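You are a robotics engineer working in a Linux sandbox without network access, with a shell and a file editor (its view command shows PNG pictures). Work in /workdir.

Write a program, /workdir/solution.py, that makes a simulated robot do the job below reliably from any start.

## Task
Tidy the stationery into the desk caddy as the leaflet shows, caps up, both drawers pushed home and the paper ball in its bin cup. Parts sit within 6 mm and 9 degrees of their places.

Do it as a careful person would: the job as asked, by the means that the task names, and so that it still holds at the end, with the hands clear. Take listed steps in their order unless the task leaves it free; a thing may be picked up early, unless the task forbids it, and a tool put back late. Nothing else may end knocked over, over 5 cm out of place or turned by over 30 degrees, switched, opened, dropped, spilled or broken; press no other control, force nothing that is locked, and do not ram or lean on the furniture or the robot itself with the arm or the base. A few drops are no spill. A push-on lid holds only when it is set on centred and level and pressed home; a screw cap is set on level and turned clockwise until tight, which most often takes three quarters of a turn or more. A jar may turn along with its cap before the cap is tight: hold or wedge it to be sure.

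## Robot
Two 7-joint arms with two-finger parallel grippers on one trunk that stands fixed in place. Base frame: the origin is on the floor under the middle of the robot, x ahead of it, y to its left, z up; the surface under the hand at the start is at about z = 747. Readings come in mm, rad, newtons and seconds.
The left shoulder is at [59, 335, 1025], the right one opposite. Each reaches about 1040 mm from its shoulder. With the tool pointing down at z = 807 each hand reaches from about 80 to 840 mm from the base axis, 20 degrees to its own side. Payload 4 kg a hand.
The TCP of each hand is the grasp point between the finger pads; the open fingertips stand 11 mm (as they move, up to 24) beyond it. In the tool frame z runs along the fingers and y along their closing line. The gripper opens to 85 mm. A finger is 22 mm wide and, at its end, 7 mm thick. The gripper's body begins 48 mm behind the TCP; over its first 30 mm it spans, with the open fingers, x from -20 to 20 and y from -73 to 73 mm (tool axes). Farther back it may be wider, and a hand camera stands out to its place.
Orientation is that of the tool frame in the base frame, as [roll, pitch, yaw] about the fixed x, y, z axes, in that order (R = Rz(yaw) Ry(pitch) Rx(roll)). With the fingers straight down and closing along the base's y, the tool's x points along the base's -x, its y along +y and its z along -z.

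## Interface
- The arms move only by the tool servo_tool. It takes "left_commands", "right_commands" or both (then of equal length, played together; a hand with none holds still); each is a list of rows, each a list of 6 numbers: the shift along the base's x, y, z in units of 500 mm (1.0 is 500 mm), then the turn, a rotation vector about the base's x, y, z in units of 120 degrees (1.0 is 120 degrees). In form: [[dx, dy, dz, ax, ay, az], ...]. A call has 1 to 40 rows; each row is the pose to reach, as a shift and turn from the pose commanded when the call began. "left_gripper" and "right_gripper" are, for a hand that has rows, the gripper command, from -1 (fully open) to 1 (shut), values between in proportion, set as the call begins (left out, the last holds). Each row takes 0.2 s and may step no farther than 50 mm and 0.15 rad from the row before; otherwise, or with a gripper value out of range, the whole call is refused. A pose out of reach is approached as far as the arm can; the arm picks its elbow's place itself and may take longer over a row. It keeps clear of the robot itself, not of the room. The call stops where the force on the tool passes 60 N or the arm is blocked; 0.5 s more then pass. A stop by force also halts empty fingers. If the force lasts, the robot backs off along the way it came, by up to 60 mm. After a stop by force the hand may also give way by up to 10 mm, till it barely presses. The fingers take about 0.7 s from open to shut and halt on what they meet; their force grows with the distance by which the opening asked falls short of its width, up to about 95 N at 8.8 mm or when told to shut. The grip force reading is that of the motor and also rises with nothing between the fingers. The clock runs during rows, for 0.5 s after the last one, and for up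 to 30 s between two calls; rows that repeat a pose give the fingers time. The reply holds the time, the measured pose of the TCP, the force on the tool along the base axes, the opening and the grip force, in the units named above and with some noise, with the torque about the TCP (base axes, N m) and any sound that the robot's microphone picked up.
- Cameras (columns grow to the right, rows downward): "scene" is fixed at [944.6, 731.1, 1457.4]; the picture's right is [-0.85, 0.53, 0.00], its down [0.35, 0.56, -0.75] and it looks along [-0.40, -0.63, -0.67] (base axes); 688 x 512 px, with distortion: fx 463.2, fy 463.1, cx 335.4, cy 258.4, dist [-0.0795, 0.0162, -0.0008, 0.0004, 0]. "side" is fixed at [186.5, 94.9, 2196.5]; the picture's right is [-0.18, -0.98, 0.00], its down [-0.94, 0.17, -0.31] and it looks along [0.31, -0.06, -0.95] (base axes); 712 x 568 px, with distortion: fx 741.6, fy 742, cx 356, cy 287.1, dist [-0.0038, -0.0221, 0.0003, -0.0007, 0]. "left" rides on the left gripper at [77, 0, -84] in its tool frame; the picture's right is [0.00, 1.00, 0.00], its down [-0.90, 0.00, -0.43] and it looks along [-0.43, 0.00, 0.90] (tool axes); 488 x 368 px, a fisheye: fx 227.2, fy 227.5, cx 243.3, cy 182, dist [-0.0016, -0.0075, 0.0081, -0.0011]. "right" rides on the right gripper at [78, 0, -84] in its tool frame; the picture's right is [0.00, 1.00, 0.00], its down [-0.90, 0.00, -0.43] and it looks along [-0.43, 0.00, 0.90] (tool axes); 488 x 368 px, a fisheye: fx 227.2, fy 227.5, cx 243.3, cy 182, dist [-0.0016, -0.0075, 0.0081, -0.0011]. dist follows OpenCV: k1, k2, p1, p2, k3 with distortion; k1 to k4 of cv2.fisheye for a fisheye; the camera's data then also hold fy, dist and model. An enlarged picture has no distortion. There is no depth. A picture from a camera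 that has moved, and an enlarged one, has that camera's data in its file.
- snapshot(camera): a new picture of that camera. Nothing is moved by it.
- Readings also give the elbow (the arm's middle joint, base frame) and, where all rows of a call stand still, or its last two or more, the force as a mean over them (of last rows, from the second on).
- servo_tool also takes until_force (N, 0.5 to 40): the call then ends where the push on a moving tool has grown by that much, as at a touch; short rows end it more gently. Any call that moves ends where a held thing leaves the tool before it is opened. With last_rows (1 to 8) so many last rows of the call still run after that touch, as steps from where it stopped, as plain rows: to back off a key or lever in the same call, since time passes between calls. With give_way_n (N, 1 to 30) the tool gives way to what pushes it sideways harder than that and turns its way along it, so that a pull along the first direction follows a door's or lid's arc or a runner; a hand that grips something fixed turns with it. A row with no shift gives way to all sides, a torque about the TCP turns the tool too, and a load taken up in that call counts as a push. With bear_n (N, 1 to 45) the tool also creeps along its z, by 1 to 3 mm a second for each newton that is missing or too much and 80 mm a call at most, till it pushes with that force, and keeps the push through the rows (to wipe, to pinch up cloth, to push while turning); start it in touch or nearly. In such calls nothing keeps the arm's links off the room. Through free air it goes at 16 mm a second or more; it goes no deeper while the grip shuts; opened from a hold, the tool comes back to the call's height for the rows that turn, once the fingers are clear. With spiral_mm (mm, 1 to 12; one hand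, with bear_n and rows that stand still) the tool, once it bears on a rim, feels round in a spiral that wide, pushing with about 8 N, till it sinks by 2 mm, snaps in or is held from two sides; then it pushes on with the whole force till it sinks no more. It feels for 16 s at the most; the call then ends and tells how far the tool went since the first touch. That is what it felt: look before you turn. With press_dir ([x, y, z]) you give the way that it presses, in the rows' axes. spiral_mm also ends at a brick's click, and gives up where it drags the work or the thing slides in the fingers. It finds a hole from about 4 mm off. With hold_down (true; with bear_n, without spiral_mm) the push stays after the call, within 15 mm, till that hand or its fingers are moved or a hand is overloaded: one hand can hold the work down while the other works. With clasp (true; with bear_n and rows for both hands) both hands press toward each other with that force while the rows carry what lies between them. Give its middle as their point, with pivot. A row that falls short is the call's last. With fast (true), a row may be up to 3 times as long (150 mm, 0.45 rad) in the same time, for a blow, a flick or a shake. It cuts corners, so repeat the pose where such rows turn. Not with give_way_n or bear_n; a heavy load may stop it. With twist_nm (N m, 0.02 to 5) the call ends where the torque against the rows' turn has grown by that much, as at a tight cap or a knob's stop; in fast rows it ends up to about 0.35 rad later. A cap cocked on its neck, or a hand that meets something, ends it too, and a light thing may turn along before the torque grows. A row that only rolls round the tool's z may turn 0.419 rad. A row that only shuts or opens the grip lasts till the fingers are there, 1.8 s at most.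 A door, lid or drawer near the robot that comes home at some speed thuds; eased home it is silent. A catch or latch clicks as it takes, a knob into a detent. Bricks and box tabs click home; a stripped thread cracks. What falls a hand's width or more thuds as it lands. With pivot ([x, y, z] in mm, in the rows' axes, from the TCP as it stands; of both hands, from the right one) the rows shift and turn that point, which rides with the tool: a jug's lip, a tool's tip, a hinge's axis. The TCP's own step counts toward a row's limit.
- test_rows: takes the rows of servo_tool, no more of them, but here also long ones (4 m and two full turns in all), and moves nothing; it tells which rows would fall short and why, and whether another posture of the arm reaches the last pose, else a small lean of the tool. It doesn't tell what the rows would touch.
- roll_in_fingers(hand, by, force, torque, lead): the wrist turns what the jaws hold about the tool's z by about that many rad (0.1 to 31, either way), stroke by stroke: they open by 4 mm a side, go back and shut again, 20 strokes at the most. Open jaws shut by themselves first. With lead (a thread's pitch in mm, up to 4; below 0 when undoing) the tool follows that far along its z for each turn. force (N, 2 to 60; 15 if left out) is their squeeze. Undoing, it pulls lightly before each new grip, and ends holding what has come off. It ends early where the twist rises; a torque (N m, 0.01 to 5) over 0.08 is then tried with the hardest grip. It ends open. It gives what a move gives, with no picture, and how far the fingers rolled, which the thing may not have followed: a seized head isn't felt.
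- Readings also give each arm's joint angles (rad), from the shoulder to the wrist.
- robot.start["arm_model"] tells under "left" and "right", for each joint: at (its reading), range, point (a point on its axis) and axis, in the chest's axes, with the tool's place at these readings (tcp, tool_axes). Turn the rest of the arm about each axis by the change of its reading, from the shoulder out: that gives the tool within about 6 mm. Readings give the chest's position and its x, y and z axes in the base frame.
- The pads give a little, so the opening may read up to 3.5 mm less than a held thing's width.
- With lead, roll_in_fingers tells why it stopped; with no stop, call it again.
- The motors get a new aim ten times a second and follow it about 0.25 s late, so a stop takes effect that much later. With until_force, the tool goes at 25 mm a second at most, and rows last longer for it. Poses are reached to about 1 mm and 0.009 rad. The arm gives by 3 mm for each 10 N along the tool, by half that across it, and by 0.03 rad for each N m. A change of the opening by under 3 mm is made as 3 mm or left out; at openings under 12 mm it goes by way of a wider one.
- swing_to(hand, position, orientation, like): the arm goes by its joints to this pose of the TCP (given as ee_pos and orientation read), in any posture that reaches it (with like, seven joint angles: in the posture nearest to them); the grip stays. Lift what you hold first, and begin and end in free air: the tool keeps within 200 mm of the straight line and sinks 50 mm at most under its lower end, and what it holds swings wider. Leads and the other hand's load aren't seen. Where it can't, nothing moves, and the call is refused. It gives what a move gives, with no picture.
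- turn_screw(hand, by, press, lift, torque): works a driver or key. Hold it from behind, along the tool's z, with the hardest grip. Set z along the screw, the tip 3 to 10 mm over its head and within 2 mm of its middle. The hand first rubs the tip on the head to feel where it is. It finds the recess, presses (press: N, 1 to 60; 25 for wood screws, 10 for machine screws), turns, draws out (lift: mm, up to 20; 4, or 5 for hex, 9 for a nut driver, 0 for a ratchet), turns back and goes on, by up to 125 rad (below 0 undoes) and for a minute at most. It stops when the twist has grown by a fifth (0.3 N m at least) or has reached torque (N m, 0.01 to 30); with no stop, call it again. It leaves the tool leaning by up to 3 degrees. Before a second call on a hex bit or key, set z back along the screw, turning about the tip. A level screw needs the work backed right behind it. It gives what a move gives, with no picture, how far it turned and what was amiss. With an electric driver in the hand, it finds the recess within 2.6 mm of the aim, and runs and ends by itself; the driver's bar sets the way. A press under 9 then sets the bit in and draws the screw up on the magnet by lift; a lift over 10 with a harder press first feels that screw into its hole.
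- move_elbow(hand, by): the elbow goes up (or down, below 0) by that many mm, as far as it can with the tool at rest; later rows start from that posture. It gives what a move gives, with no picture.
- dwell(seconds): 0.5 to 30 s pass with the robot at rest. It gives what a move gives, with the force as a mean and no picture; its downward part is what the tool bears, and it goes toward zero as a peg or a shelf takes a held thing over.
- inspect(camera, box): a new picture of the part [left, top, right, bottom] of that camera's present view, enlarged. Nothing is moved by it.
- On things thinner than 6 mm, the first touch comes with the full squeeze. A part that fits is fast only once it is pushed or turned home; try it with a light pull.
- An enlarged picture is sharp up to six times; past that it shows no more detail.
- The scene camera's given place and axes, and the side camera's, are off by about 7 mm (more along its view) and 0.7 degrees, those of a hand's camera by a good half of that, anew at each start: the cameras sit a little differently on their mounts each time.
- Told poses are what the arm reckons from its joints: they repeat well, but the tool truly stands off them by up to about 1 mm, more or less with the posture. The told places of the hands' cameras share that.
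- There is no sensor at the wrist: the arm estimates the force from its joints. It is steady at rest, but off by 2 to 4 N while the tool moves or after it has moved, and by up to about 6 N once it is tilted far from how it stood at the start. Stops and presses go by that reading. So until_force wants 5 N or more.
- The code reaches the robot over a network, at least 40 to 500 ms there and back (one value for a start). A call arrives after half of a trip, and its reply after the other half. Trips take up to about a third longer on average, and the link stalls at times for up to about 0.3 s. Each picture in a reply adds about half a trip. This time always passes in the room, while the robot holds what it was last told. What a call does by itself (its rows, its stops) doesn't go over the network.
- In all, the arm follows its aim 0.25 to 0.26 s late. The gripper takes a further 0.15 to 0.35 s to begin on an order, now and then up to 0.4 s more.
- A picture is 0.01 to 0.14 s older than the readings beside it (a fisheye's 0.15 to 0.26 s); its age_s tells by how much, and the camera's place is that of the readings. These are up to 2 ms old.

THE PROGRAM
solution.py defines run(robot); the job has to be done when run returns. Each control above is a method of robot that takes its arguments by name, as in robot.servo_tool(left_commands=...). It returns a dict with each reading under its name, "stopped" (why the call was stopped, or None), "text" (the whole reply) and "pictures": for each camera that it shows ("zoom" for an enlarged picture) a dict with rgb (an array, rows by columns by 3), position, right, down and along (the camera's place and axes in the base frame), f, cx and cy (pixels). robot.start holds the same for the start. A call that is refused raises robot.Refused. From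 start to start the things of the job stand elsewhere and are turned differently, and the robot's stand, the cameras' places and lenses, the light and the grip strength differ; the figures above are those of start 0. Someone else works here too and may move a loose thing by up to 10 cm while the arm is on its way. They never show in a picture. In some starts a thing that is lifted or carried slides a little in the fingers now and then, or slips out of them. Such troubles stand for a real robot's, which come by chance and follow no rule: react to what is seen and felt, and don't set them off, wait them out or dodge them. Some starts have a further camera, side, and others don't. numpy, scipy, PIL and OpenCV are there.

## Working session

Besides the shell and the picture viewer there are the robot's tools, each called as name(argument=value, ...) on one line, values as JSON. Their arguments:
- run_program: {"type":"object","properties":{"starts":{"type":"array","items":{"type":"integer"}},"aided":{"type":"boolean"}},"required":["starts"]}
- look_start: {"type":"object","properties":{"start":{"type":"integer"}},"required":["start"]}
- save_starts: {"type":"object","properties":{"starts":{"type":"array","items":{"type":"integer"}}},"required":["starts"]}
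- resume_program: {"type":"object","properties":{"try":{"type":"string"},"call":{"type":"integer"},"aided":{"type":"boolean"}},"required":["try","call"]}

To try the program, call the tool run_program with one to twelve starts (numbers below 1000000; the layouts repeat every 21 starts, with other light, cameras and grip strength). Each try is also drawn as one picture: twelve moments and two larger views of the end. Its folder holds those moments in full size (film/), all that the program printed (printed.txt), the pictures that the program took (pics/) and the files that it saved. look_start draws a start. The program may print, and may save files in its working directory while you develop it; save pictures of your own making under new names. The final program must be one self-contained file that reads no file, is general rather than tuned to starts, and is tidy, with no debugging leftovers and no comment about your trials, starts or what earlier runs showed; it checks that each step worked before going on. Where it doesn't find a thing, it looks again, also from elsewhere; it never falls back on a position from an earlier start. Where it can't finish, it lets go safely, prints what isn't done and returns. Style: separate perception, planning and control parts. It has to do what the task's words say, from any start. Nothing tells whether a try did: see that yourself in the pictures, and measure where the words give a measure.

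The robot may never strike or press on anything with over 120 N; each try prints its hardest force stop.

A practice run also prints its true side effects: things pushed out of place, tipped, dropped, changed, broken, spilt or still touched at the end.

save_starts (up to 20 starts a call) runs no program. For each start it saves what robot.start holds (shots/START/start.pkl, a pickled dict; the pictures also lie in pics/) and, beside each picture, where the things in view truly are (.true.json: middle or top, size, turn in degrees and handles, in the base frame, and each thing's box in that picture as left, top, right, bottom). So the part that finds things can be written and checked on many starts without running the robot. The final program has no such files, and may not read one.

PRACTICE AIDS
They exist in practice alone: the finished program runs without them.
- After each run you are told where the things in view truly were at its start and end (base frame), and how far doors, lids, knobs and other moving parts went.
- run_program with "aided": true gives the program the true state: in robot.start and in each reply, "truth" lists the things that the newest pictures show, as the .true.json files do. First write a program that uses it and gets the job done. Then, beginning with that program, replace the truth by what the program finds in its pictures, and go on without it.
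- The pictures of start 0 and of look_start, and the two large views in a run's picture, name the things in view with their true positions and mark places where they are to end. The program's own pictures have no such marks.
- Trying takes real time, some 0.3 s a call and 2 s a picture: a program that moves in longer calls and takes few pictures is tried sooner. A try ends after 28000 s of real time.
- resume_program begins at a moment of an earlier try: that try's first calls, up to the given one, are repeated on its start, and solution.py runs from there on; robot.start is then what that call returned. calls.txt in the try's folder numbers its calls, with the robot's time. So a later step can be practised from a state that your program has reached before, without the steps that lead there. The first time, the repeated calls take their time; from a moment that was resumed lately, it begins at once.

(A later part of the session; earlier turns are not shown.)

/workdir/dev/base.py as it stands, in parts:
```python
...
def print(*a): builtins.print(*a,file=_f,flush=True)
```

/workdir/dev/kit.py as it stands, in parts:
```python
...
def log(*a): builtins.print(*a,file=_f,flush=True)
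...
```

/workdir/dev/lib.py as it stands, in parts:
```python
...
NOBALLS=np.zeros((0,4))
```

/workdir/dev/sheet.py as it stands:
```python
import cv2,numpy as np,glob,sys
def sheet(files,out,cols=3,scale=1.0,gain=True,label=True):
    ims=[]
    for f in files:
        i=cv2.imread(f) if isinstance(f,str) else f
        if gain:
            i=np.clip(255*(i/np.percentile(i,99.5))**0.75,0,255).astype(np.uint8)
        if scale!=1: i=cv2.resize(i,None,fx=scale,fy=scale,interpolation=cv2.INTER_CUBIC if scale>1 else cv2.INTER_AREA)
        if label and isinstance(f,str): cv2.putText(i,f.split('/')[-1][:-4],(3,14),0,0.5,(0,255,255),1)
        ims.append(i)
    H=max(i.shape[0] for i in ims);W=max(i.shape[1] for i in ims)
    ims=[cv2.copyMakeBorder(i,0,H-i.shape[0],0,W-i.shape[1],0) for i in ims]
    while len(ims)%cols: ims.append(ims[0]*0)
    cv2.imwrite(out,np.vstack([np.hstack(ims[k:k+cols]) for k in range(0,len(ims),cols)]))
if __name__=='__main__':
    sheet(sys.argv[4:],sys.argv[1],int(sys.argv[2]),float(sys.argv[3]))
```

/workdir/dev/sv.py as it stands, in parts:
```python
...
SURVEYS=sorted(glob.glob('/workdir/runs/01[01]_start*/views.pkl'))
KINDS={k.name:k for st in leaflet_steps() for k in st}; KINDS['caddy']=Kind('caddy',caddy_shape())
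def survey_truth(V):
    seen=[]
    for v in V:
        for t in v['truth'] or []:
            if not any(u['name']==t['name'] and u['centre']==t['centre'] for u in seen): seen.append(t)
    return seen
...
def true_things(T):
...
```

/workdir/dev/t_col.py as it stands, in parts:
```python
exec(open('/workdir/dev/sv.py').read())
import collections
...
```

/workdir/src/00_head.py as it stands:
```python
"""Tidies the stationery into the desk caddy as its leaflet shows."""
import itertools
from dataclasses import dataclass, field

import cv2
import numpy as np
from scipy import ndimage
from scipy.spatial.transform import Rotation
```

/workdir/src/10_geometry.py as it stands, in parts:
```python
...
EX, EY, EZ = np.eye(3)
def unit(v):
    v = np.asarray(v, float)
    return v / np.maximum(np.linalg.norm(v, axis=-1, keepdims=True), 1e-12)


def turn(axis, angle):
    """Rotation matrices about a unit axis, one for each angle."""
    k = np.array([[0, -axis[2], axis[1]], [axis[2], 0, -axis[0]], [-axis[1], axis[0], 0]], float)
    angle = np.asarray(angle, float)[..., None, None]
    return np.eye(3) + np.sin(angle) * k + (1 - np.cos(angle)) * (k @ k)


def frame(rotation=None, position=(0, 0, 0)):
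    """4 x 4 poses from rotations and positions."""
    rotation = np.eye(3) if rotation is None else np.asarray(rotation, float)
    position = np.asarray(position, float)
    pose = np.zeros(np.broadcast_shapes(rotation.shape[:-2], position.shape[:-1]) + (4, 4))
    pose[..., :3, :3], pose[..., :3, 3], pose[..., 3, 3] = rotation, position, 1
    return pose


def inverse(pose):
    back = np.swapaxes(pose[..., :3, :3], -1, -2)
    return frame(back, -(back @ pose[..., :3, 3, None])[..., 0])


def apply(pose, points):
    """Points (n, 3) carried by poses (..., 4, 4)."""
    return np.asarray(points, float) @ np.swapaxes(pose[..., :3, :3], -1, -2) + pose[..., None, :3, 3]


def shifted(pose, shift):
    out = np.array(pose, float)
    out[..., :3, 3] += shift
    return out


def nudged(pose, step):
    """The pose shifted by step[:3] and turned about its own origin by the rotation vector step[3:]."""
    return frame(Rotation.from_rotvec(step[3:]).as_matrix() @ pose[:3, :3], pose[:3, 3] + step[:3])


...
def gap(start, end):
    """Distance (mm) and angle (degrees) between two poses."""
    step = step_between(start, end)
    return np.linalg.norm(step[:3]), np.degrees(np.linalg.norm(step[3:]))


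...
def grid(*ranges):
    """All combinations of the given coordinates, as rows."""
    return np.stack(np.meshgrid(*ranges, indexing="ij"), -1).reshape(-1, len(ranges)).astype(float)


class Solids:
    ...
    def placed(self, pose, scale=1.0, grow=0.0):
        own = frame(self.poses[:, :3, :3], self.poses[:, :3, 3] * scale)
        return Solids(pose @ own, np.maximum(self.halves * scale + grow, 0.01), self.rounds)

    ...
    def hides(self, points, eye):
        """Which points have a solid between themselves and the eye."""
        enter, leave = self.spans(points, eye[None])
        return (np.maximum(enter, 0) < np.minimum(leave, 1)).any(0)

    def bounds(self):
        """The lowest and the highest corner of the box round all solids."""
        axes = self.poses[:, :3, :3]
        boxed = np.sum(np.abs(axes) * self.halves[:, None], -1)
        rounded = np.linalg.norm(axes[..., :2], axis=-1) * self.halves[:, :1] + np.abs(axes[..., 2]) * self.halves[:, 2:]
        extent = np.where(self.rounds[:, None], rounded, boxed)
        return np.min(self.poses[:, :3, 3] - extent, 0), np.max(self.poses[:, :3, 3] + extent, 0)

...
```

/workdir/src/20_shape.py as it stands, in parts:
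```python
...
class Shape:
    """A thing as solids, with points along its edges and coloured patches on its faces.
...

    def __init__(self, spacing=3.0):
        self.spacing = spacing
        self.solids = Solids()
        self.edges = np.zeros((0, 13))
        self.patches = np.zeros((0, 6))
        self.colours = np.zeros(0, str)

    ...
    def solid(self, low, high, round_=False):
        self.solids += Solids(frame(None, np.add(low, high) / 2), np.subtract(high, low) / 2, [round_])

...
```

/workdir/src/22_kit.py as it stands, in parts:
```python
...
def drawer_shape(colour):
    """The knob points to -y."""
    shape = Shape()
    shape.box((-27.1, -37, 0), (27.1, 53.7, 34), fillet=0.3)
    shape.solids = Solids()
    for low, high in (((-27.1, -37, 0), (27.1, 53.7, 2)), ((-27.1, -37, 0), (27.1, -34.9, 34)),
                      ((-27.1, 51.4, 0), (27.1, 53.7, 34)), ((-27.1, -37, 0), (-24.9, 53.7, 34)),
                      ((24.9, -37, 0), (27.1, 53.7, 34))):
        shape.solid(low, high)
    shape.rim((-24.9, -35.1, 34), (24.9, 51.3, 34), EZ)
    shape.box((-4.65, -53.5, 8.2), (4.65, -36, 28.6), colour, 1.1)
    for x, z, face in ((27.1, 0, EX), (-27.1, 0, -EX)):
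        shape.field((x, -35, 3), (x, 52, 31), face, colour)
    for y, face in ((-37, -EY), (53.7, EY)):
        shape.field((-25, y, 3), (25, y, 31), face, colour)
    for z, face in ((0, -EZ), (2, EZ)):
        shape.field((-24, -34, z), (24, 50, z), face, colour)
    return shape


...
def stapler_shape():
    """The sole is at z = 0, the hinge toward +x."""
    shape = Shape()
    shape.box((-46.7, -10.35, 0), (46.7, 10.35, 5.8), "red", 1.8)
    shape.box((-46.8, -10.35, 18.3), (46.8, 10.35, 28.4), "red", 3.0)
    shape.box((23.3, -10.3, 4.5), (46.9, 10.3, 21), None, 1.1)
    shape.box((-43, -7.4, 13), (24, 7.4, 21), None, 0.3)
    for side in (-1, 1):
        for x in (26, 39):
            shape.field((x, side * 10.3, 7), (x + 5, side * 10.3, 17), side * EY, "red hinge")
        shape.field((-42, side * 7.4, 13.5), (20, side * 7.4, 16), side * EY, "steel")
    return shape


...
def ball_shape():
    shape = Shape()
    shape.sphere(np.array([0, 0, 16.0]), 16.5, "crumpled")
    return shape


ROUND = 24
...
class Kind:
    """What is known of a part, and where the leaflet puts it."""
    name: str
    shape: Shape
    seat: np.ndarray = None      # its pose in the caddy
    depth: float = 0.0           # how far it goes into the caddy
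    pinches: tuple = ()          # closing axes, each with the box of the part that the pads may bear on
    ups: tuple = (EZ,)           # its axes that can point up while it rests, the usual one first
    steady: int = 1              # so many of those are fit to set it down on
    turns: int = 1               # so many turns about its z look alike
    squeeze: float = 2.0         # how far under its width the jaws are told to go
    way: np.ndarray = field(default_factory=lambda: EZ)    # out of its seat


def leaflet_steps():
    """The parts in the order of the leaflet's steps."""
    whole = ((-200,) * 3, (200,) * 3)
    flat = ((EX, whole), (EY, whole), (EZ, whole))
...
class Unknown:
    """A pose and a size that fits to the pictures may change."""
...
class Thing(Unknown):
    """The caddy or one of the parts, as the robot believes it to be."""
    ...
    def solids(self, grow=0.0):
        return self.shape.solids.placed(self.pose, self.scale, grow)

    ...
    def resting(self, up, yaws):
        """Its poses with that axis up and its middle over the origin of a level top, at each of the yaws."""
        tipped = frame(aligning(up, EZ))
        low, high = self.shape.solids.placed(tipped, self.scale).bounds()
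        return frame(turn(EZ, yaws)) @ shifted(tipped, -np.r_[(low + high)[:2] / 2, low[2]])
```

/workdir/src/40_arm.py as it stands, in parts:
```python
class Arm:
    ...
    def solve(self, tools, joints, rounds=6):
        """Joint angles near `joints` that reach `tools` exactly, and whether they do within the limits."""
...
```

```bash
cd /workdir && cat > src/30_fit.py <<'E'
# ======================================================================================
# Perception
# ======================================================================================

# Hue (degrees), saturation and brightness of each colour against the desk's white, with soft limits.
COLOURS = {"green": ((112, 160), (0.33, 1), (0.15, 9)), "teal": ((162, 208), (0.35, 1), (0.15, 9)),
           "blue": ((220, 255), (0.33, 1), (0.15, 9)), "pink": ((-48, 0), (0.22, 0.55), (0.3, 9)),
           "red": ((-22, 15), (0.42, 1), (0.15, 9)), "red hinge": ((-22, 15), (0.42, 1), (0.3, 9)),
           "orange": ((10, 36), (0.5, 1), (0.3, 9)), "yellow": ((41, 70), (0.38, 1), (0.25, 9)),
           "beige": ((24, 62), (0.13, 0.38), (0.3, 9)), "dark": (None, (-1, 0.33), (-1, 0.58)),
           "pale": (None, (-1, 0.16), (0.55, 9)), "crumpled": (None, (-1, 0.18), (0.5, 9)),
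           "band": (None, (-1, 0.36), (-1, 0.48)), "steel": (None, (-1, 0.42), (-1, 0.6))}


def within(values, limits, softness):
    return np.clip(np.minimum(values - limits[0], limits[1] - values) / softness + 0.5, 0, 1)


class Camera(Unknown):
    """A hand camera: its pose is the error of its mount, in the tool's axes."""

    white = np.full(3, 128, np.float32)


class View:
    """An enlarged picture of a hand camera. The mount's error and the arm's correct its told pose."""

    def __init__(self, picture, tool, camera, balls, distance):
        self.image = cv2.GaussianBlur(picture["rgb"].astype(np.float32), (0, 0), 0.7)
        self.size = np.array(self.image.shape[1::-1])
        self.focal, self.centre = picture["f"], np.array([picture["cx"], picture["cy"]])
        axes = Rotation.from_matrix(np.array([picture[k] for k in ("right", "down", "along")]).T).as_matrix()
        self.told = frame(axes, picture["position"])
        self.tool, self.camera, self.balls = tool, camera, balls
        self.error = Unknown()
        grey = self.image.mean(-1)
        self.grain = max(0.15, 1.5 * np.median(np.abs(grey[:, 2:] - grey[:, :-2])))
        self.shrink = min(1.0, 1.1 * distance / self.focal)
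        self._likeness = {}

    @property
    def pose(self):
        axes = self.tool[:3, :3]
        pose = frame(axes @ self.camera.pose[:3, :3] @ axes.T @ self.told[:3, :3],
                     self.told[:3, 3] + axes @ self.camera.pose[:3, 3])
        return frame(self.error.pose[:3, :3] @ pose[:3, :3], pose[:3, 3] + self.error.pose[:3, 3])

    @property
    def eye(self):
        return self.pose[:3, 3]

    def project(self, points):
        """Pixels and depths of points (..., 3)."""
        pose = self.pose
        local = (points - pose[:3, 3]) @ pose[:3, :3]
        depth = np.maximum(local[..., 2], 1e-3)
        return self.centre + self.focal * local[..., :2] / depth[..., None], depth

    def rays(self, pixels):
        return unit(np.c_[(pixels - self.centre) / self.focal, np.ones(len(pixels))]) @ self.pose[:3, :3].T

    def inside(self, pixels, border=3):
        u, v = pixels[..., 0], pixels[..., 1]
        return (u > border) & (v > border) & (u < self.size[0] - 1 - border) & (v < self.size[1] - 1 - border)

    def sample(self, pixels):
        """The picture's colours at pixels (n, m, 2)."""
        return cv2.remap(self.image, pixels.astype(np.float32), None, cv2.INTER_LINEAR, borderMode=cv2.BORDER_REPLICATE)

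    def shows(self, points, solids):
        """Which points lie in the picture with neither the robot nor one of the solids before them."""
        seen = self.inside(self.project(points)[0])
        seen[seen] = ~balls_hide(self.balls, points[seen], self.eye)
        seen[seen] = ~solids.hides(points[seen], self.eye)
        return seen

    @cached_property
    def small(self):
        """The picture at about a pixel to the millimetre, with the desk's white as 1."""
        small = cv2.resize(self.image, None, fx=self.shrink, fy=self.shrink, interpolation=cv2.INTER_AREA)
        small /= self.camera.white
        return small / np.clip(np.percentile(small.mean(-1), 75), 0.75, 1.4)

    @cached_property
    def slopes(self):
        """How clearly an edge runs through each small pixel, and the direction of its normal."""
        level = np.log(self.small + 0.15)
        dx, dy = cv2.Sobel(level, -1, 1, 0) / 8, cv2.Sobel(level, -1, 0, 1) / 8
        xx, yy, xy = np.mean(dx * dx, -1), np.mean(dy * dy, -1), np.mean(dx * dy, -1)
        steep = np.sqrt(xx + yy)
        steep -= cv2.blur(cv2.erode(steep, np.ones((7, 7))), (5, 5))
        return np.clip((steep - 1.5 * np.median(steep)) / 0.022, 0, 1), 0.5 * np.arctan2(2 * xy, xx - yy)

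    @cached_property
    def edges(self):
        """For each of eight directions of a normal, how near an edge lies to each small pixel (0 to 255)."""
        clear, normal = self.slopes
        maps = []
        for direction in np.arange(8) * np.pi / 8:
            along = cv2.blur(clear * np.clip(np.cos(2 * (normal - direction)), 0, 1) ** 2, (3, 3))
            spread = cv2.GaussianBlur(cv2.dilate(along, np.ones((3, 3))), (0, 0), 1.6)
            maps.append(np.clip(400 * (spread - 0.5 * cv2.blur(spread, (17, 17))), 0, 255).astype(np.uint8))
        return np.array(maps)

    def likeness(self, colour):
        """How like that colour each small pixel is (0 to 255)."""
        if colour not in self._likeness:
            hue, saturation, value = cv2.split(cv2.cvtColor(self.small, cv2.COLOR_RGB2HSV))
            hues, saturations, values = COLOURS[colour]
            like = within(saturation, saturations, 0.08) * within(value, values, 0.14)
            if hues:
                like *= within((hue - np.mean(hues) + 180) % 360 - 180 + np.mean(hues), hues, 10)
            if colour == "crumpled":
                like *= within(cv2.blur(self.slopes[0], (7, 7)), (0.2, 9), 0.3)
            self._likeness[colour] = (255 * like).astype(np.uint8)
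        return self._likeness[colour]

    def read(self, maps, points, *layer):
        """The share that a small map holds where points appear, and which of them are in the picture."""
        pixels = self.project(points)[0]
        small = ((pixels + 0.5) * self.shrink).clip(0, np.array(maps.shape[:-3:-1]) - 1).astype(int)
        seen = self.inside(pixels)
        return maps[(*layer, small[..., 1], small[..., 0])] * seen / 255, seen


def balls_hide(balls, points, eye):
    """Which points have one of the balls (x, y, z, radius) between themselves and the eye."""
    balls = balls[np.linalg.norm(balls[:, :3] - eye, axis=1) > balls[:, 3] + 12]
    way, centres = points - eye, balls[:, :3] - eye
    length = np.linalg.norm(way, axis=1, keepdims=True)
    ahead = way / length @ centres.T
    at = np.clip(ahead, 0, length)
    return (np.sum(centres ** 2, 1) - 2 * at * ahead + at ** 2 < (balls[:, 3] + 1.0) ** 2).any(1)


def outline(edges, eye):
    """Where edge points show from an eye (..., 1, 3) in their own frame, and how much each counts."""
    points, along, first, second, radius = edges[:, :3], edges[:, 3:6], edges[:, 6:9], edges[:, 9:12], edges[:, 12:]
    distance = np.linalg.norm(eye - points, axis=-1, keepdims=True)
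    sight = (eye - points) / distance
    a, b = np.sum(first * sight, -1, keepdims=True), np.sum(second * sight, -1, keepdims=True)
    all_round, crease = ~first.any(-1, keepdims=True), a * b > 0
    out = np.where(crease, first + second, np.abs(b) * first + np.abs(a) * second)
    out = unit(np.where(all_round, unit(np.cross(along, sight)) + radius / distance * sight, out))
    weight = np.where(crease, np.clip(1 - radius / 1.2, 0, 1), 1.0) * (all_round | (np.maximum(a, b) > 0.12))
    return points + radius * out, weight[..., 0] * (np.abs(np.sum(along * sight, -1)) < 0.96)


class Match:
    """The picture's edges found beside a thing's edge points in one view, up to `reach` pixels off."""

    PEAKS = 3

    def __init__(self, thing, view, others, reach):
        self.thing, self.view = thing, view
        points, weight = outline(thing.shape.edges, apply(inverse(thing.pose), [view.eye]) / thing.scale)
        world = apply(thing.pose, points * thing.scale)
        lifted = world + 0.8 * unit(view.eye - world)
        keep = weight > 0
        self.facing = weight.sum()
        keep[keep] = view.shows(lifted[keep], others + thing.solids(-0.9))
        self.points, self.weight = points[keep], weight[keep]
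        self.pixels, depth = view.project(world[keep])
        self.fineness = view.focal / depth
        ahead = world[keep] + thing.shape.edges[keep, 3:6] @ thing.pose[:3, :3].T
        tangent = unit(view.project(ahead)[0] - self.pixels)
        self.normal = tangent[:, ::-1] * [1, -1]
        self.offsets, self.strength = np.zeros((2, len(depth), self.PEAKS))
        if len(depth):
            self._search(tangent, int(np.ceil(reach)) + 2)

    def _search(self, tangent, reach):
        line = self.pixels[:, None] + np.arange(-reach - 1, reach + 2)[:, None] * self.normal[:, None]
        profile = sum(self.view.sample(line + side * tangent[:, None]) for side in (-3, -1, 1, 3)) / 4
        slope = np.sqrt(np.mean((profile[:, 2:] - profile[:, :-2]) ** 2, -1))
        before, here, after = slope[:, :-2], slope[:, 1:-1], slope[:, 2:]
        ground = ndimage.minimum_filter1d(slope, 9)[:, 1:-1]
        height = np.where((here > before) & (here >= after), here - 0.5 * ground, 0)
        place = np.arange(1 - reach, reach) + 0.5 * (after - before) / np.maximum(2 * here - before - after, 1e-6)
        level = height ** 2 / (height ** 2 + (2.5 * self.view.grain + 1) ** 2)
        level *= (height / np.maximum(height.max(1, keepdims=True), 1e-6)) ** 0.3
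        best = np.argsort(-level * np.exp(-0.7 * (place / reach).clip(-1, 1) ** 2), 1)[:, :self.PEAKS]
        self.strength = np.take_along_axis(level, best, 1)
        self.offsets = np.take_along_axis(place, best, 1) * (self.strength > 0)

    def pull(self, width):
        """World points, how far in pixels each should move along its normal, and with what weight."""
        world = apply(self.thing.pose, self.points * self.thing.scale)
        moved = np.sum((self.view.project(world)[0] - self.pixels) * self.normal, 1)
        miss = self.offsets - moved[:, None]
        belief = self.strength * np.exp(-0.5 * (miss / width) ** 2)
        total = belief.sum(1)
        return world, np.sum(belief * miss, 1) / (total + 1e-9), self.weight * total / (total + 0.25)

    def effects(self, world):
        """For each unknown, how many pixels the points move along their normals as it changes."""
        view, pose = self.view, self.view.pose
        local = (world - pose[:3, 3]) @ pose[:3, :3]
        inward = -np.sum(self.normal * local[:, :2], 1) / local[:, 2]
        gradient = np.c_[self.normal, inward] @ pose[:3, :3].T * (view.focal / local[:, 2:])
        lever = world - self.thing.pose[:3, 3]
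        spin, none = np.cross(world - pose[:3, 3], gradient), np.zeros(len(world))
        yield self.thing, np.c_[gradient, np.cross(lever, gradient), np.sum(lever * gradient, 1)]
        yield view.error, -np.c_[gradient, spin, none]
        yield view.camera, -np.c_[gradient @ view.tool[:3, :3], spin @ view.tool[:3, :3], none]

    def support(self):
        """The weight of the edge points that lie on an edge of the picture, and of all of them."""
        width = np.maximum(1.0, self.thing.shape.slack * self.fineness)[:, None]
        near = self.strength * np.exp(-0.5 * (self.offsets / width) ** 2)
        return np.array([np.sum(self.weight * near.max(1, initial=0)), self.weight.sum()])


def doubt(shift=0.0, tilt=0.0, scale=0.0, axes=np.eye(3)):
    """Likely changes of an unknown: mm along and degrees about the given axes, and a share of its size."""
    matrix = np.zeros((7, 7))
    matrix[:3, :3], matrix[3:6, 3:6], matrix[6, 6] = axes * shift, axes * np.radians(tilt), scale
    return matrix[:, matrix.any(0)]


def matches(things, views, others, reach):
    """Each thing matched in each view that shows it, with how many pixels an edge may be off."""
    for thing in things:
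        blockers = sum((other.solids(1.0) for other in things if other is not thing), others)
        for view in views:
            fineness = view.focal / max(view.project(thing.middle)[1], 60)
            width = max(0.7, fineness * max(0.5 * reach, thing.shape.slack / 2))
            match = Match(thing, view, blockers, min(2.5 * width, 60))
            if len(match.points) > 3:
                yield match, width


def fit(things, views, doubts, others, reaches=(4, 2, 1, 0.5)):
    """Moves the unknowns in `doubts` until the things' edges lie on those in the views.

    Edges are sought within each of `reaches` (mm) in turn; `others` are the solids that may hide them.
    """
    columns, count = {}, 0
    for unknown, likely in doubts.items():
        columns[unknown] = slice(count, count + likely.shape[1])
        count += likely.shape[1]
    change = np.zeros(count)
    for reach in reaches:
        found = list(matches(things, views, others, reach))
        for _ in range(4):
            normal, target = np.eye(count), -change
            for match, width in found:
                world, miss, weight = match.pull(width)
                rows = np.zeros((len(world), count))
                for unknown, block in match.effects(world):
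                    if unknown in doubts:
                        rows[:, columns[unknown]] = block @ doubts[unknown]
                weight = weight / (0.5 + width ** 2 + (0.4 * match.fineness) ** 2)
                normal += rows.T @ (rows * weight[:, None])
                target = target + rows.T @ (weight * miss)
            step = np.linalg.solve(normal, target)
            change += step
            for unknown, likely in doubts.items():
                move = likely @ step[columns[unknown]]
                unknown.pose, unknown.scale = nudged(unknown.pose, move[:6]), unknown.scale * (1 + move[6])


def grade(thing, views, others):
    """How well the views bear a thing out (0 to 1): the share of its edges found times that of its colours."""
    found, sought = sum((match.support() for match, _ in matches([thing], views, others, 1.2)), np.array([0.0, 4.0]))
    points = apply(thing.pose, thing.shape.patches[:, :3] * thing.scale)
    normals = thing.shape.patches[:, 3:] @ thing.pose[:3, :3].T
    tally = {colour: np.zeros(2) for colour in thing.shape.colours}
    for view in views:
        seen = np.sum(normals * unit(view.eye - points), 1) > 0.25
        seen[seen] = view.shows((points + 0.6 * normals)[seen], others + thing.solids(-0.3))
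        for colour in tally:
            like, _ = view.read(view.likeness(colour), points[seen & (thing.shape.colours == colour)])
            tally[colour] += like.sum(), len(like)
    like, count = np.array(list(tally.values())).T
    trust = count / (count + 2) / np.where(count < 0.3 * count.max(), 2, 1)
    return found / sought * np.sum(trust * like / np.maximum(count, 1)) / max(trust.sum(), 0.3)
E
cat > src/32_search.py <<'E'
def agreement(thing, poses, shifts, views):
    """Roughly how well the views agree with the thing at each of the poses moved by each of the shifts."""
    shape, scale = thing.shape, thing.scale
    edges = shape.edges[::len(shape.edges) // 130 + 1]
    sums = np.zeros((4, len(poses), len(shifts)))
    for view in views:
        eyes = apply(inverse(poses), [view.eye - shifts.mean(0)]) / scale
        points, weight = outline(edges, eyes)
        order = np.argsort(-weight, 1)[:, :np.count_nonzero(weight, 1).max()]
        points, weight = np.take_along_axis(points, order[..., None], 1), np.take_along_axis(weight, order, 1)
        world = apply(poses, points * scale)
        middle = world + shifts.mean(0)
        ahead = edges[order, 3:6] @ np.swapaxes(poses[:, :3, :3], 1, 2)
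        tangent = view.project(middle + ahead)[0] - view.project(middle)[0]
        direction = np.rint(np.arctan2(tangent[..., 0], -tangent[..., 1]) * 8 / np.pi).astype(int) % 8
        near, seen = view.read(view.edges, world[:, None] + shifts[:, None], direction[:, None])
        sums[:2] += np.sum(near * weight[:, None], -1), np.sum(seen * weight[:, None], -1) + 0.1 * weight.sum(1)[:, None]
        for colour in set(shape.colours):
            patches = shape.patches[shape.colours == colour]
            patches = patches[::len(patches) // 40 + 1]
            facing = np.sum(patches[:, 3:] * unit(eyes - patches[:, :3]), -1)[:, None] > 0.25
            like, seen = view.read(view.likeness(colour), apply(poses, patches[:, :3] * scale)[:, None] + shifts[:, None])
            sums[2:] += np.sum(like * facing, -1), np.sum(seen * facing, -1)
    return sums[0] / (sums[1] + 1) * sums[2] / (sums[3] + 1)


def promising(thing, spots, views, others):
    """Which of the spots have the thing's colour and some edges about them in the views that show them."""
    names, counts = np.unique(thing.shape.colours, return_counts=True)
    votes, voters = np.zeros((2, len(spots)))
    across = int(np.ptp(thing.shape.solids.bounds(), axis=0).min() * 0.5) + 12
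    for view in views:
        like = cv2.blur(cv2.dilate(view.likeness(names[counts.argmax()]), np.ones((9, 9))), (across, across))
        busy = cv2.blur(view.slopes[0], (across + 16, across + 16))
        sign, seen = view.read(np.uint8(255) * ((like > 50) & (busy > 0.05)), spots)
        seen[seen] = view.shows(spots[seen], others)
        votes += sign * seen
        voters += seen
    return votes > 0.6 * voters


def sightings(thing, views, others, low, high, level, ups):
    """The likeliest poses, best first, for the thing resting on a level top between two corners."""
    step = 4.0 + thing.radius / 50
    cells = {}
    for up in ups:
        upright = abs(up[2]) > 0.9
        count = 1 if upright and thing.kind.turns == ROUND else int(np.clip(1.2 * thing.radius, 36, 90))
        poses = thing.resting(up, np.arange(count) * 2 * np.pi / count)
        height = thing.shape.solids.placed(poses[0], thing.scale).bounds()[1][2]
        lift = EZ * min(0.6 * height, 50)
        spots = grid(np.arange(low[0], high[0], step), np.arange(low[1], high[1], step), [level])
        spots = spots[promising(thing, spots + lift, views, others)]
        keys = spots[:, :2] // (12 * step)
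        for key in np.unique(keys, axis=0):
            shifts = spots[np.all(keys == key, 1)]
            scores = agreement(thing, poses, shifts, best_views(shifts.mean(0) + lift, views, others))
            for flat in np.argsort(-scores, None)[:60]:
                i, j = np.unravel_index(flat, scores.shape)
                cells[len(cells)] = scores[i, j], shifted(poses[i], shifts[j])
    return distinct(thing, sorted(cells.values(), key=lambda entry: -entry[0]))


def best_views(point, views, others, count=3):
    """The views that show a point nearest to their middle."""
    showing = [view for view in views if view.shows(point[None], others)[0]]
    return sorted(showing, key=lambda view: np.abs(view.project(point)[0] - view.size / 2).max())[:count]


def likeness_gap(thing, first, second):
    """How far two poses of a thing are apart (mm, degrees), turns that look alike aside."""
    middle = [np.mean(thing.shape.solids.bounds(), 0) * thing.scale]
    distance = np.linalg.norm(apply(first, middle) - apply(second, middle))
    if thing.kind.turns == ROUND:
        return distance, np.degrees(np.arccos(np.clip(first[:3, 2] @ second[:3, 2], -1, 1)))
    return distance, min(gap(first @ twin, second)[1] for twin in thing.kind.twins)


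def distinct(thing, ranked, count=6):
    """The best of the scored poses that differ from one another."""
    kept = []
    for score, pose in ranked[:400]:
        if score < 0.5 * ranked[0][0] or len(kept) == count:
            break
        if all(np.any(np.greater(likeness_gap(thing, pose, other), (14, 25))) for other in kept):
            kept.append(pose)
    return kept


def find_leaflet(views, level):
    """The leaflet on its stand as a solid, from the print that two neighbouring views both show."""
    sift, points = cv2.SIFT_create(1500, contrastThreshold=0.02), []
    marks = [sift.detectAndCompute(view.image.mean(-1).astype(np.uint8), None) for view in views]
    for (a, (spots_a, codes_a)), (b, (spots_b, codes_b)) in itertools.combinations(zip(views, marks), 2):
        base = b.eye - a.eye
        if not 60 < np.linalg.norm(base) < 260 or min(len(spots_a), len(spots_b)) < 8:
            continue
        pairs = [m for m, n in cv2.BFMatcher().knnMatch(codes_a, codes_b, 2) if m.distance < 0.8 * n.distance]
        first = a.rays(np.reshape([spots_a[m.queryIdx].pt for m in pairs], (-1, 2)))
        second = b.rays(np.reshape([spots_b[m.trainIdx].pt for m in pairs], (-1, 2)))
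        across = np.cross(first, second)
        reach = np.sum(np.cross(base, second) * across, 1) / (np.sum(across ** 2, 1) + 1e-9)
        met = (np.abs(unit(across) @ base) < 6) & (reach > 120) & (reach < 900)
        points += list((a.eye + reach[:, None] * first)[met])
    points = np.reshape(points, (-1, 3))
    points = points[(points[:, 2] > level + 15) & (points[:, 2] < level + 330)]
    best, rng = points[:0], np.random.default_rng(0)
    for _ in range(600 if len(points) > 12 else 0):
        a, b, c = points[rng.choice(len(points), 3, replace=False)]
        normal = unit(np.cross(b - a, c - a))
        on = points[(np.abs((points - a) @ normal) < 5) & (np.linalg.norm(points - a, axis=1) < 450)]
        if 0.2 < abs(normal[2]) < 0.85 and len(on) > len(best):
            best = on
    return best
E
python3 - <<'E'
s=open('/workdir/src/00_head.py').read()
s=s.replace("from dataclasses import dataclass, field\n","from dataclasses import dataclass, field\nfrom functools import cached_property\n")
open('/workdir/src/00_head.py','w').write(s)
s=open('/workdir/src/20_shape.py').read()
s=s.replace("def __init__(self, spacing=3.0):\n        self.spacing = spacing","def __init__(self, spacing=3.0, slack=0.45):\n        self.spacing, self.slack = spacing, slack")
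open('/workdir/src/20_shape.py','w').write(s)
s=open('/workdir/src/22_kit.py').read()
s=s.replace("    shape = Shape()\n    shape.sphere","    shape = Shape(slack=1.8)\n    shape.sphere")
s=s.replace('''# out of its seat
''','''# out of its seat

    @property
    def twins(self):
        return frame(turn(EZ, np.arange(self.turns) * 2 * np.pi / self.turns))
''')
open('/workdir/src/22_kit.py','w').write(s)
s=open('/workdir/dev/sv.py').read()
s+='''
def load(f):
    V=pickle.load(open(f,'rb')); T=survey_truth(V); th,Z,s=true_things(T)
    cams={h:Camera() for h in('left','right')}
    for v in V: v['v']=View(v['pic'],v['tool'][v['hand']],cams[v['hand']],NOBALLS,500)
    tiles=[v['v'] for v in V if v['tag']=='tile']
    for h,c in cams.items(): c.white=np.median(np.concatenate([v.image[::8,::8].reshape(-1,3) for v in tiles if v.camera is c]),0)
    L=[t for t in T if 'leaflet' in t['name']][0]
    return V,th,Z,s,cams,tiles,L
'''
open('/workdir/dev/sv.py','w').write(s)
E
cat > dev/t_leaf.py <<'E'
exec(open('/workdir/dev/sv.py').read())
for f in SURVEYS:
    V,th,Z,s,cams,tiles,L=load(f); t=time.time()
    P=find_leaflet(tiles,750); t=time.time()-t
    R=turn(EZ,np.radians(L['yaw'])); Q=(P-L['centre'])@R; n=np.linalg.svd(Q-Q.mean(0))[2][2]; n*=np.sign(n[2])
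    print(f[-12:-10],len(P),Q.min(0),Q.max(0),np.array(L['size'])/2,n,round(n@Q.mean(0)),round(t,1))
E
python3 dev/t_leaf.py
```

```text
42 166 [-200.31  -84.14 -104.34] [204.12  50.45 127.66] [216.   99.  136.5] [-0.   -0.87  0.5 ] 20 0.5
44 277 [-199.74  -80.98 -104.23] [197.37  27.04  86.4 ] [205.5  94.  129.5] [ 0.02 -0.87  0.5 ] 17 0.5
45 306 [-186.19  -79.57  -98.57] [325.35  37.14  93.91] [198.5  91.  125. ] [-0.01 -0.86  0.51] 17 0.5
46 209 [-198.85 -102.49 -121.38] [206.46  27.48  84.97] [216.5  99.5 137. ] [ 0.03 -0.87  0.5 ] 22 0.5
47 227 [-196.81  -80.34 -113.31] [184.8   39.22 106.92] [199.5  91.5 126. ] [-0.02 -0.88  0.48] 17 0.5
55 231 [-191.9   -83.78 -106.9 ] [187.51  52.68 119.18] [206.5  95.  130.5] [ 0.01 -0.87  0.5 ] 19 0.5
56 200 [-208.47  -89.98 -103.57] [193.19  57.1  132.3 ] [218.  100.  137.5] [-0.01 -0.86  0.51] 23 0.5
57 160 [-205.7   -95.63 -123.45] [192.32  52.66 125.66] [206.5  94.5 130.5] [-0.   -0.86  0.51] 23 0.5
58 145 [-204.86  -90.2  -120.02] [162.16  51.11 123.79] [215.5  99.  136. ] [-0.01 -0.87  0.5 ] 18 0.5
59 250 [-217.91  -99.96 -125.98] [391.67  11.59  56.81] [227.5 104.5 143.5] [-0.02 -0.86  0.5 ] 19 0.5
60 171 [-180.21  -83.58  -98.57] [381.39  49.59 115.96] [194.   89.  122.5] [-0.01 -0.86  0.5 ] 20 0.5
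61 231 [-205.68 -103.47 -133.91] [417.39  41.88 115.61] [222.5 102.  140.5] [-0.01 -0.86  0.5 ] 21 0.5
62 150 [-187.7   -90.77 -118.3 ] [189.63  54.48 125.83] [206.   94.5 130. ] [-0.   -0.86  0.5 ] 21 0.5
```

```bash
cd /workdir && python3 - <<'E'
s=open('/workdir/src/32_search.py').read()
s=s[:s.index("def find_leaflet")]+'''def common_points(views):
    """Points in the room that two neighbouring views both show."""
    sift, points = cv2.SIFT_create(1500, contrastThreshold=0.02), []
    marks = [sift.detectAndCompute(view.image.mean(-1).astype(np.uint8), None) for view in views]
    for (a, (spots_a, codes_a)), (b, (spots_b, codes_b)) in itertools.combinations(zip(views, marks), 2):
        base = b.eye - a.eye
        if not 60 < np.linalg.norm(base) < 260 or min(len(spots_a), len(spots_b)) < 8:
            continue
        pairs = [m for m, n in cv2.BFMatcher().knnMatch(codes_a, codes_b, 2) if m.distance < 0.8 * n.distance]
        first = a.rays(np.reshape([spots_a[m.queryIdx].pt for m in pairs], (-1, 2)))
        second = b.rays(np.reshape([spots_b[m.trainIdx].pt for m in pairs], (-1, 2)))
        across = np.cross(first, second)
        reach = np.sum(np.cross(base, second) * across, 1) / (np.sum(across ** 2, 1) + 1e-9)
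        met = (np.abs(unit(across) @ base) < 6) & (reach > 120) & (reach < 900)
        points += list((a.eye + reach[:, None] * first)[met])
    return np.reshape(points, (-1, 3))


def find_leaflet(views, level):
    """The leaflet's leaning board, with the stand behind it, as a solid; None if no such board shows."""
    points = common_points(views)
    points = points[(points[:, 2] > level + 15) & (points[:, 2] < level + 330)]
    board, rng = points[:0], np.random.default_rng(0)
    for _ in range(600 if len(points) > 12 else 0):
        a, b, c = points[rng.choice(len(points), 3, replace=False)]
        normal = unit(np.cross(b - a, c - a))
        on = points[np.abs((points - a) @ normal) < 5]
        if 0.2 < abs(normal[2]) < 0.85 and len(on) > len(board):
            board = on
    if len(board) < 25:
        return None
    centre = board.mean(0)
    normal = np.linalg.svd(board - centre, full_matrices=False)[2][2]
    normal *= np.sign(normal[2])
    along = unit(np.cross(EZ, normal))
    up = np.cross(normal, along)
    places = np.sort((board - centre) @ along)
    run = max(np.split(places, np.flatnonzero(np.diff(places) > 60) + 1), key=len)
    margin = max(30, (430 - np.ptp(run)) / 1.5)
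    foot, top = (level + np.array([0, 295]) - centre[2]) / up[2]
    slab = Shape()
    slab.solid((run[0] - margin, foot - 10, -180), (run[-1] + margin, top, 4))
    return slab.solids.placed(frame(np.c_[along, up, normal], centre))
'''
open('/workdir/src/32_search.py','w').write(s)
E
cat > dev/t_search.py <<'E'
exec(open('/workdir/dev/sv.py').read())
def flat(t): return doubt([5,5,.7],[.2,.2,6])
for f in SURVEYS[int(sys.argv[1]):int(sys.argv[2])]:
    V,th,Z,s,cams,tiles,L=load(f); t0=time.time()
    leaf=find_leaflet(tiles,750); lo,hi=(300,-720),(980,700)
    c=Thing(KINDS['caddy']); P=sightings(c,tiles,leaf,lo,hi,750,[EZ]); res=[]
    for p in P[:3]:
        g=Thing(c.kind,p); vs=[v for v in tiles if v.shows(g.middle[None],leaf)[0]]
        fit([g],vs,{g:doubt(10,[.5,.5,3],.03)}|{v.error:doubt(2,.3) for v in vs},leaf,reaches=(8,5,3,1.5)); res.append((grade(g,vs,leaf),g))
        for v in vs: v.error=Unknown()
    c=max(res,key=lambda r:r[0])[1]
    print(f[-12:-10],'caddy',[round(r[0],2) for r in res],np.round(gap(c.pose,th['caddy'].pose),1),round(c.scale/s,3),round(time.time()-t0,1))
    big=[t for n,t in th.items() if n in('caddy','punch','memo block','staple box','stapler')]
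    fit(big,tiles,{m:doubt(3,.4) for m in cams.values()},leaf,reaches=(6,4,2,1.5))
    others=leaf+th['caddy'].solids(1); line=''
    for n in ['punch','stapler','memo block','staple box','paste stick','green marker','orange marker','black drawer','tape','grey drawer','correction fluid','paper ball']:
        t=Thing(KINDS[n],None,s); t0=time.time()
        P=sightings(t,tiles,others,lo,hi,Z,t.kind.ups[:1]); res=[]; t1=time.time()-t0
        for p in P:
            g=Thing(t.kind,p,s); vs=best_views(g.middle,tiles,others,4)
            fit([g],vs,{g:flat(g)},others,reaches=(4,2,1.2)); d,a=likeness_gap(g,g.pose,th[n].pose); res.append((grade(g,vs,others),d,a,g))
        good=[r for r in res if r[1]<5 and r[2]<12]; bad=[r for r in res if r[1]>25]; fl=[r for r in res if r[1]<25 and r[2]>12]
        m=lambda x:f'{max(r[0] for r in x):.2f}'[1:] if x else '---'
        line+=f" {n[:5]} {m(good)}/{m(fl)}/{m(bad)} {t1:.0f}s"
        if res: others=others+max(res,key=lambda r:r[0])[3].solids(1)
    print('  ',line,flush=True)
E
(OMP_NUM_THREADS=1 python3 dev/t_search.py 0 7 > /tmp/a.txt 2>&1 & OMP_NUM_THREADS=1 python3 dev/t_search.py 7 13 > /tmp/b.txt 2>&1; wait); cat /tmp/a.txt /tmp/b.txt
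```

```text
42 caddy [np.float64(0.67), np.float64(0.59), np.float64(0.25)] [7.1 0.6] 1.003 8.7
    punch .85/.36/--- 1s stapl .55/.46/--- 1s memo  .74/---/--- 1s stapl .78/---/--- 1s paste .58/---/--- 1s green ---/.17/.08 1s orang .21/.16/--- 1s black .48/.43/.23 6s tape .49/---/--- 1s grey  .54/.50/.36 14s corre .52/---/.46 2s paper .46/---/.41 2s
44 caddy [np.float64(0.67), np.float64(0.29), np.float64(0.5)] [10.8  0.3] 1.004 9.8
    punch .64/.26/--- 1s stapl .55/.55/--- 1s memo  .67/---/--- 1s stapl .73/---/--- 1s paste .57/---/--- 1s green ---/.25/.12 1s orang .33/.23/--- 1s black .58/.49/--- 9s tape .67/---/--- 1s grey  .50/.48/.35 16s corre .53/---/.28 2s paper .55/---/.34 2s
45 caddy [np.float64(0.75), np.float64(0.74), np.float64(0.33)] [1.4 0.3] 0.997 8.6
    punch .65/.39/--- 1s stapl .76/.74/--- 1s memo  .90/---/--- 1s stapl .68/---/--- 1s paste .69/---/--- 1s green ---/.30/.11 1s orang ---/.24/--- 1s black .60/.51/.19 7s tape .81/---/--- 1s grey  .74/.70/--- 16s corre .48/---/.42 1s paper .50/---/.40 2s
46 caddy [np.float64(0.62), np.float64(0.28), np.float64(0.21)] [7.8 0.4] 1.003 8.1
    punch .67/.29/--- 1s stapl .72/.47/.33 1s memo  .93/---/--- 1s stapl .83/---/--- 1s paste .74/---/--- 1s green .41/.33/--- 1s orang .54/.40/--- 1s black .52/.46/.22 8s tape .79/---/--- 1s grey  .72/.72/.47 14s corre .65/---/.40 1s paper .57/---/.54 2s
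47 caddy [np.float64(0.55), np.float64(0.25), np.float64(0.31)] [7.1 0.5] 1.006 7.1
    punch .72/.32/--- 1s stapl .54/.44/--- 1s memo  .74/---/--- 1s stapl .62/---/--- 1s paste .64/---/--- 1s green ---/.23/.12 1s orang ---/.18/--- 1s black ---/---/.46 6s tape .69/---/--- 1s grey  ---/---/.63 14s corre .54/---/.35 1s paper .67/---/.40 2s
55 caddy [np.float64(0.85), np.float64(0.31), np.float64(0.85)] [7.  0.2] 0.987 8.1
    punch .76/.42/--- 1s stapl .80/.81/--- 1s memo  .86/---/--- 1s stapl .74/---/--- 1s paste .74/---/--- 1s green .67/.30/--- 1s orang .41/.31/--- 1s black .65/.58/--- 6s tape .69/---/--- 1s grey  .61/.56/.35 15s corre .59/---/.49 1s paper .71/---/.60 2s
56 caddy [np.float64(0.78), np.float64(0.78), np.float64(0.28)] [5.7 0.5] 0.991 7.6
    punch .53/.37/--- 1s stapl .66/.63/.42 1s memo  .85/---/--- 1s stapl .70/---/--- 1s paste .70/---/--- 1s green .61/.23/.10 1s orang .40/.29/--- 1s black .55/.49/--- 7s tape .68/---/--- 1s grey  .58/.56/.27 14s corre .51/---/.35 1s paper .59/---/.50 2s
57 caddy [np.float64(0.76), np.float64(0.3), np.float64(0.76)] [6.7 0.6] 1.015 8.1
    punch .57/.37/--- 1s stapl .50/.40/--- 1s memo  .89/---/--- 1s stapl .70/---/--- 1s paste .73/---/--- 1s green ---/.29/.08 1s orang .56/.43/--- 1s black .67/.58/.32 7s tape .71/---/--- 1s grey  .62/.60/.22 14s corre .50/---/.27 2s paper .62/---/.42 2s
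58 caddy [np.float64(0.5), np.float64(0.27), np.float64(0.22)] [8.4 1. ] 1.012 7.7
    punch .79/.38/--- 1s stapl .75/.67/.38 1s memo  .88/---/--- 1s stapl .77/---/--- 1s paste .77/---/--- 1s green .42/.31/--- 1s orang .44/.37/--- 1s black .56/.47/--- 6s tape .80/---/--- 1s grey  .73/.73/.52 15s corre .59/---/.36 2s paper .65/---/.51 2s
59 caddy [np.float64(0.53), np.float64(0.25), np.float64(0.53)] [7.4 0.7] 1.0 9.4
    punch .63/.29/--- 1s stapl .62/.55/--- 1s memo  .86/---/--- 1s stapl .73/---/--- 1s paste .75/---/--- 1s green ---/.27/.09 1s orang .36/.27/--- 1s black .61/.52/.25 9s tape .77/---/--- 1s grey  .67/.61/.00 15s corre .58/---/.43 1s paper ---/---/.46 2s
60 caddy [np.float64(0.53), np.float64(0.25), np.float64(0.23)] [2.  0.8] 1.007 7.0
    punch .72/.35/--- 1s stapl .63/.59/--- 1s memo  .89/---/--- 1s stapl .85/---/--- 1s paste .75/---/--- 1s green ---/.31/--- 1s orang ---/.30/--- 1s black .57/.56/.37 5s tape .76/---/--- 1s grey  .81/.78/--- 13s corre .59/---/.35 1s paper .68/---/.51 2s
61 caddy [np.float64(0.58), np.float64(0.27), np.float64(0.27)] [1.2 0.3] 1.006 7.4
    punch .66/.37/--- 1s stapl .65/.47/--- 1s memo  .82/---/--- 1s stapl .73/---/--- 1s paste .76/---/--- 1s green ---/.22/--- 1s orang .38/.26/--- 1s black .48/.47/--- 6s tape .77/---/--- 1s grey  .50/.46/.29 14s corre .59/---/.41 1s paper .50/---/.51 2s
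62 caddy [np.float64(0.55), np.float64(0.24), np.float64(0.5)] [4.9 0.8] 0.993 7.1
    punch .68/.37/--- 1s stapl .57/.50/--- 1s memo  .81/---/--- 1s stapl .72/---/--- 1s paste .75/---/--- 1s green ---/.24/--- 1s orang ---/.31/--- 1s black .62/.55/.27 6s tape .65/---/--- 1s grey  .41/.34/.35 12s corre .54/---/.42 2s paper .54/---/.34 2s
```

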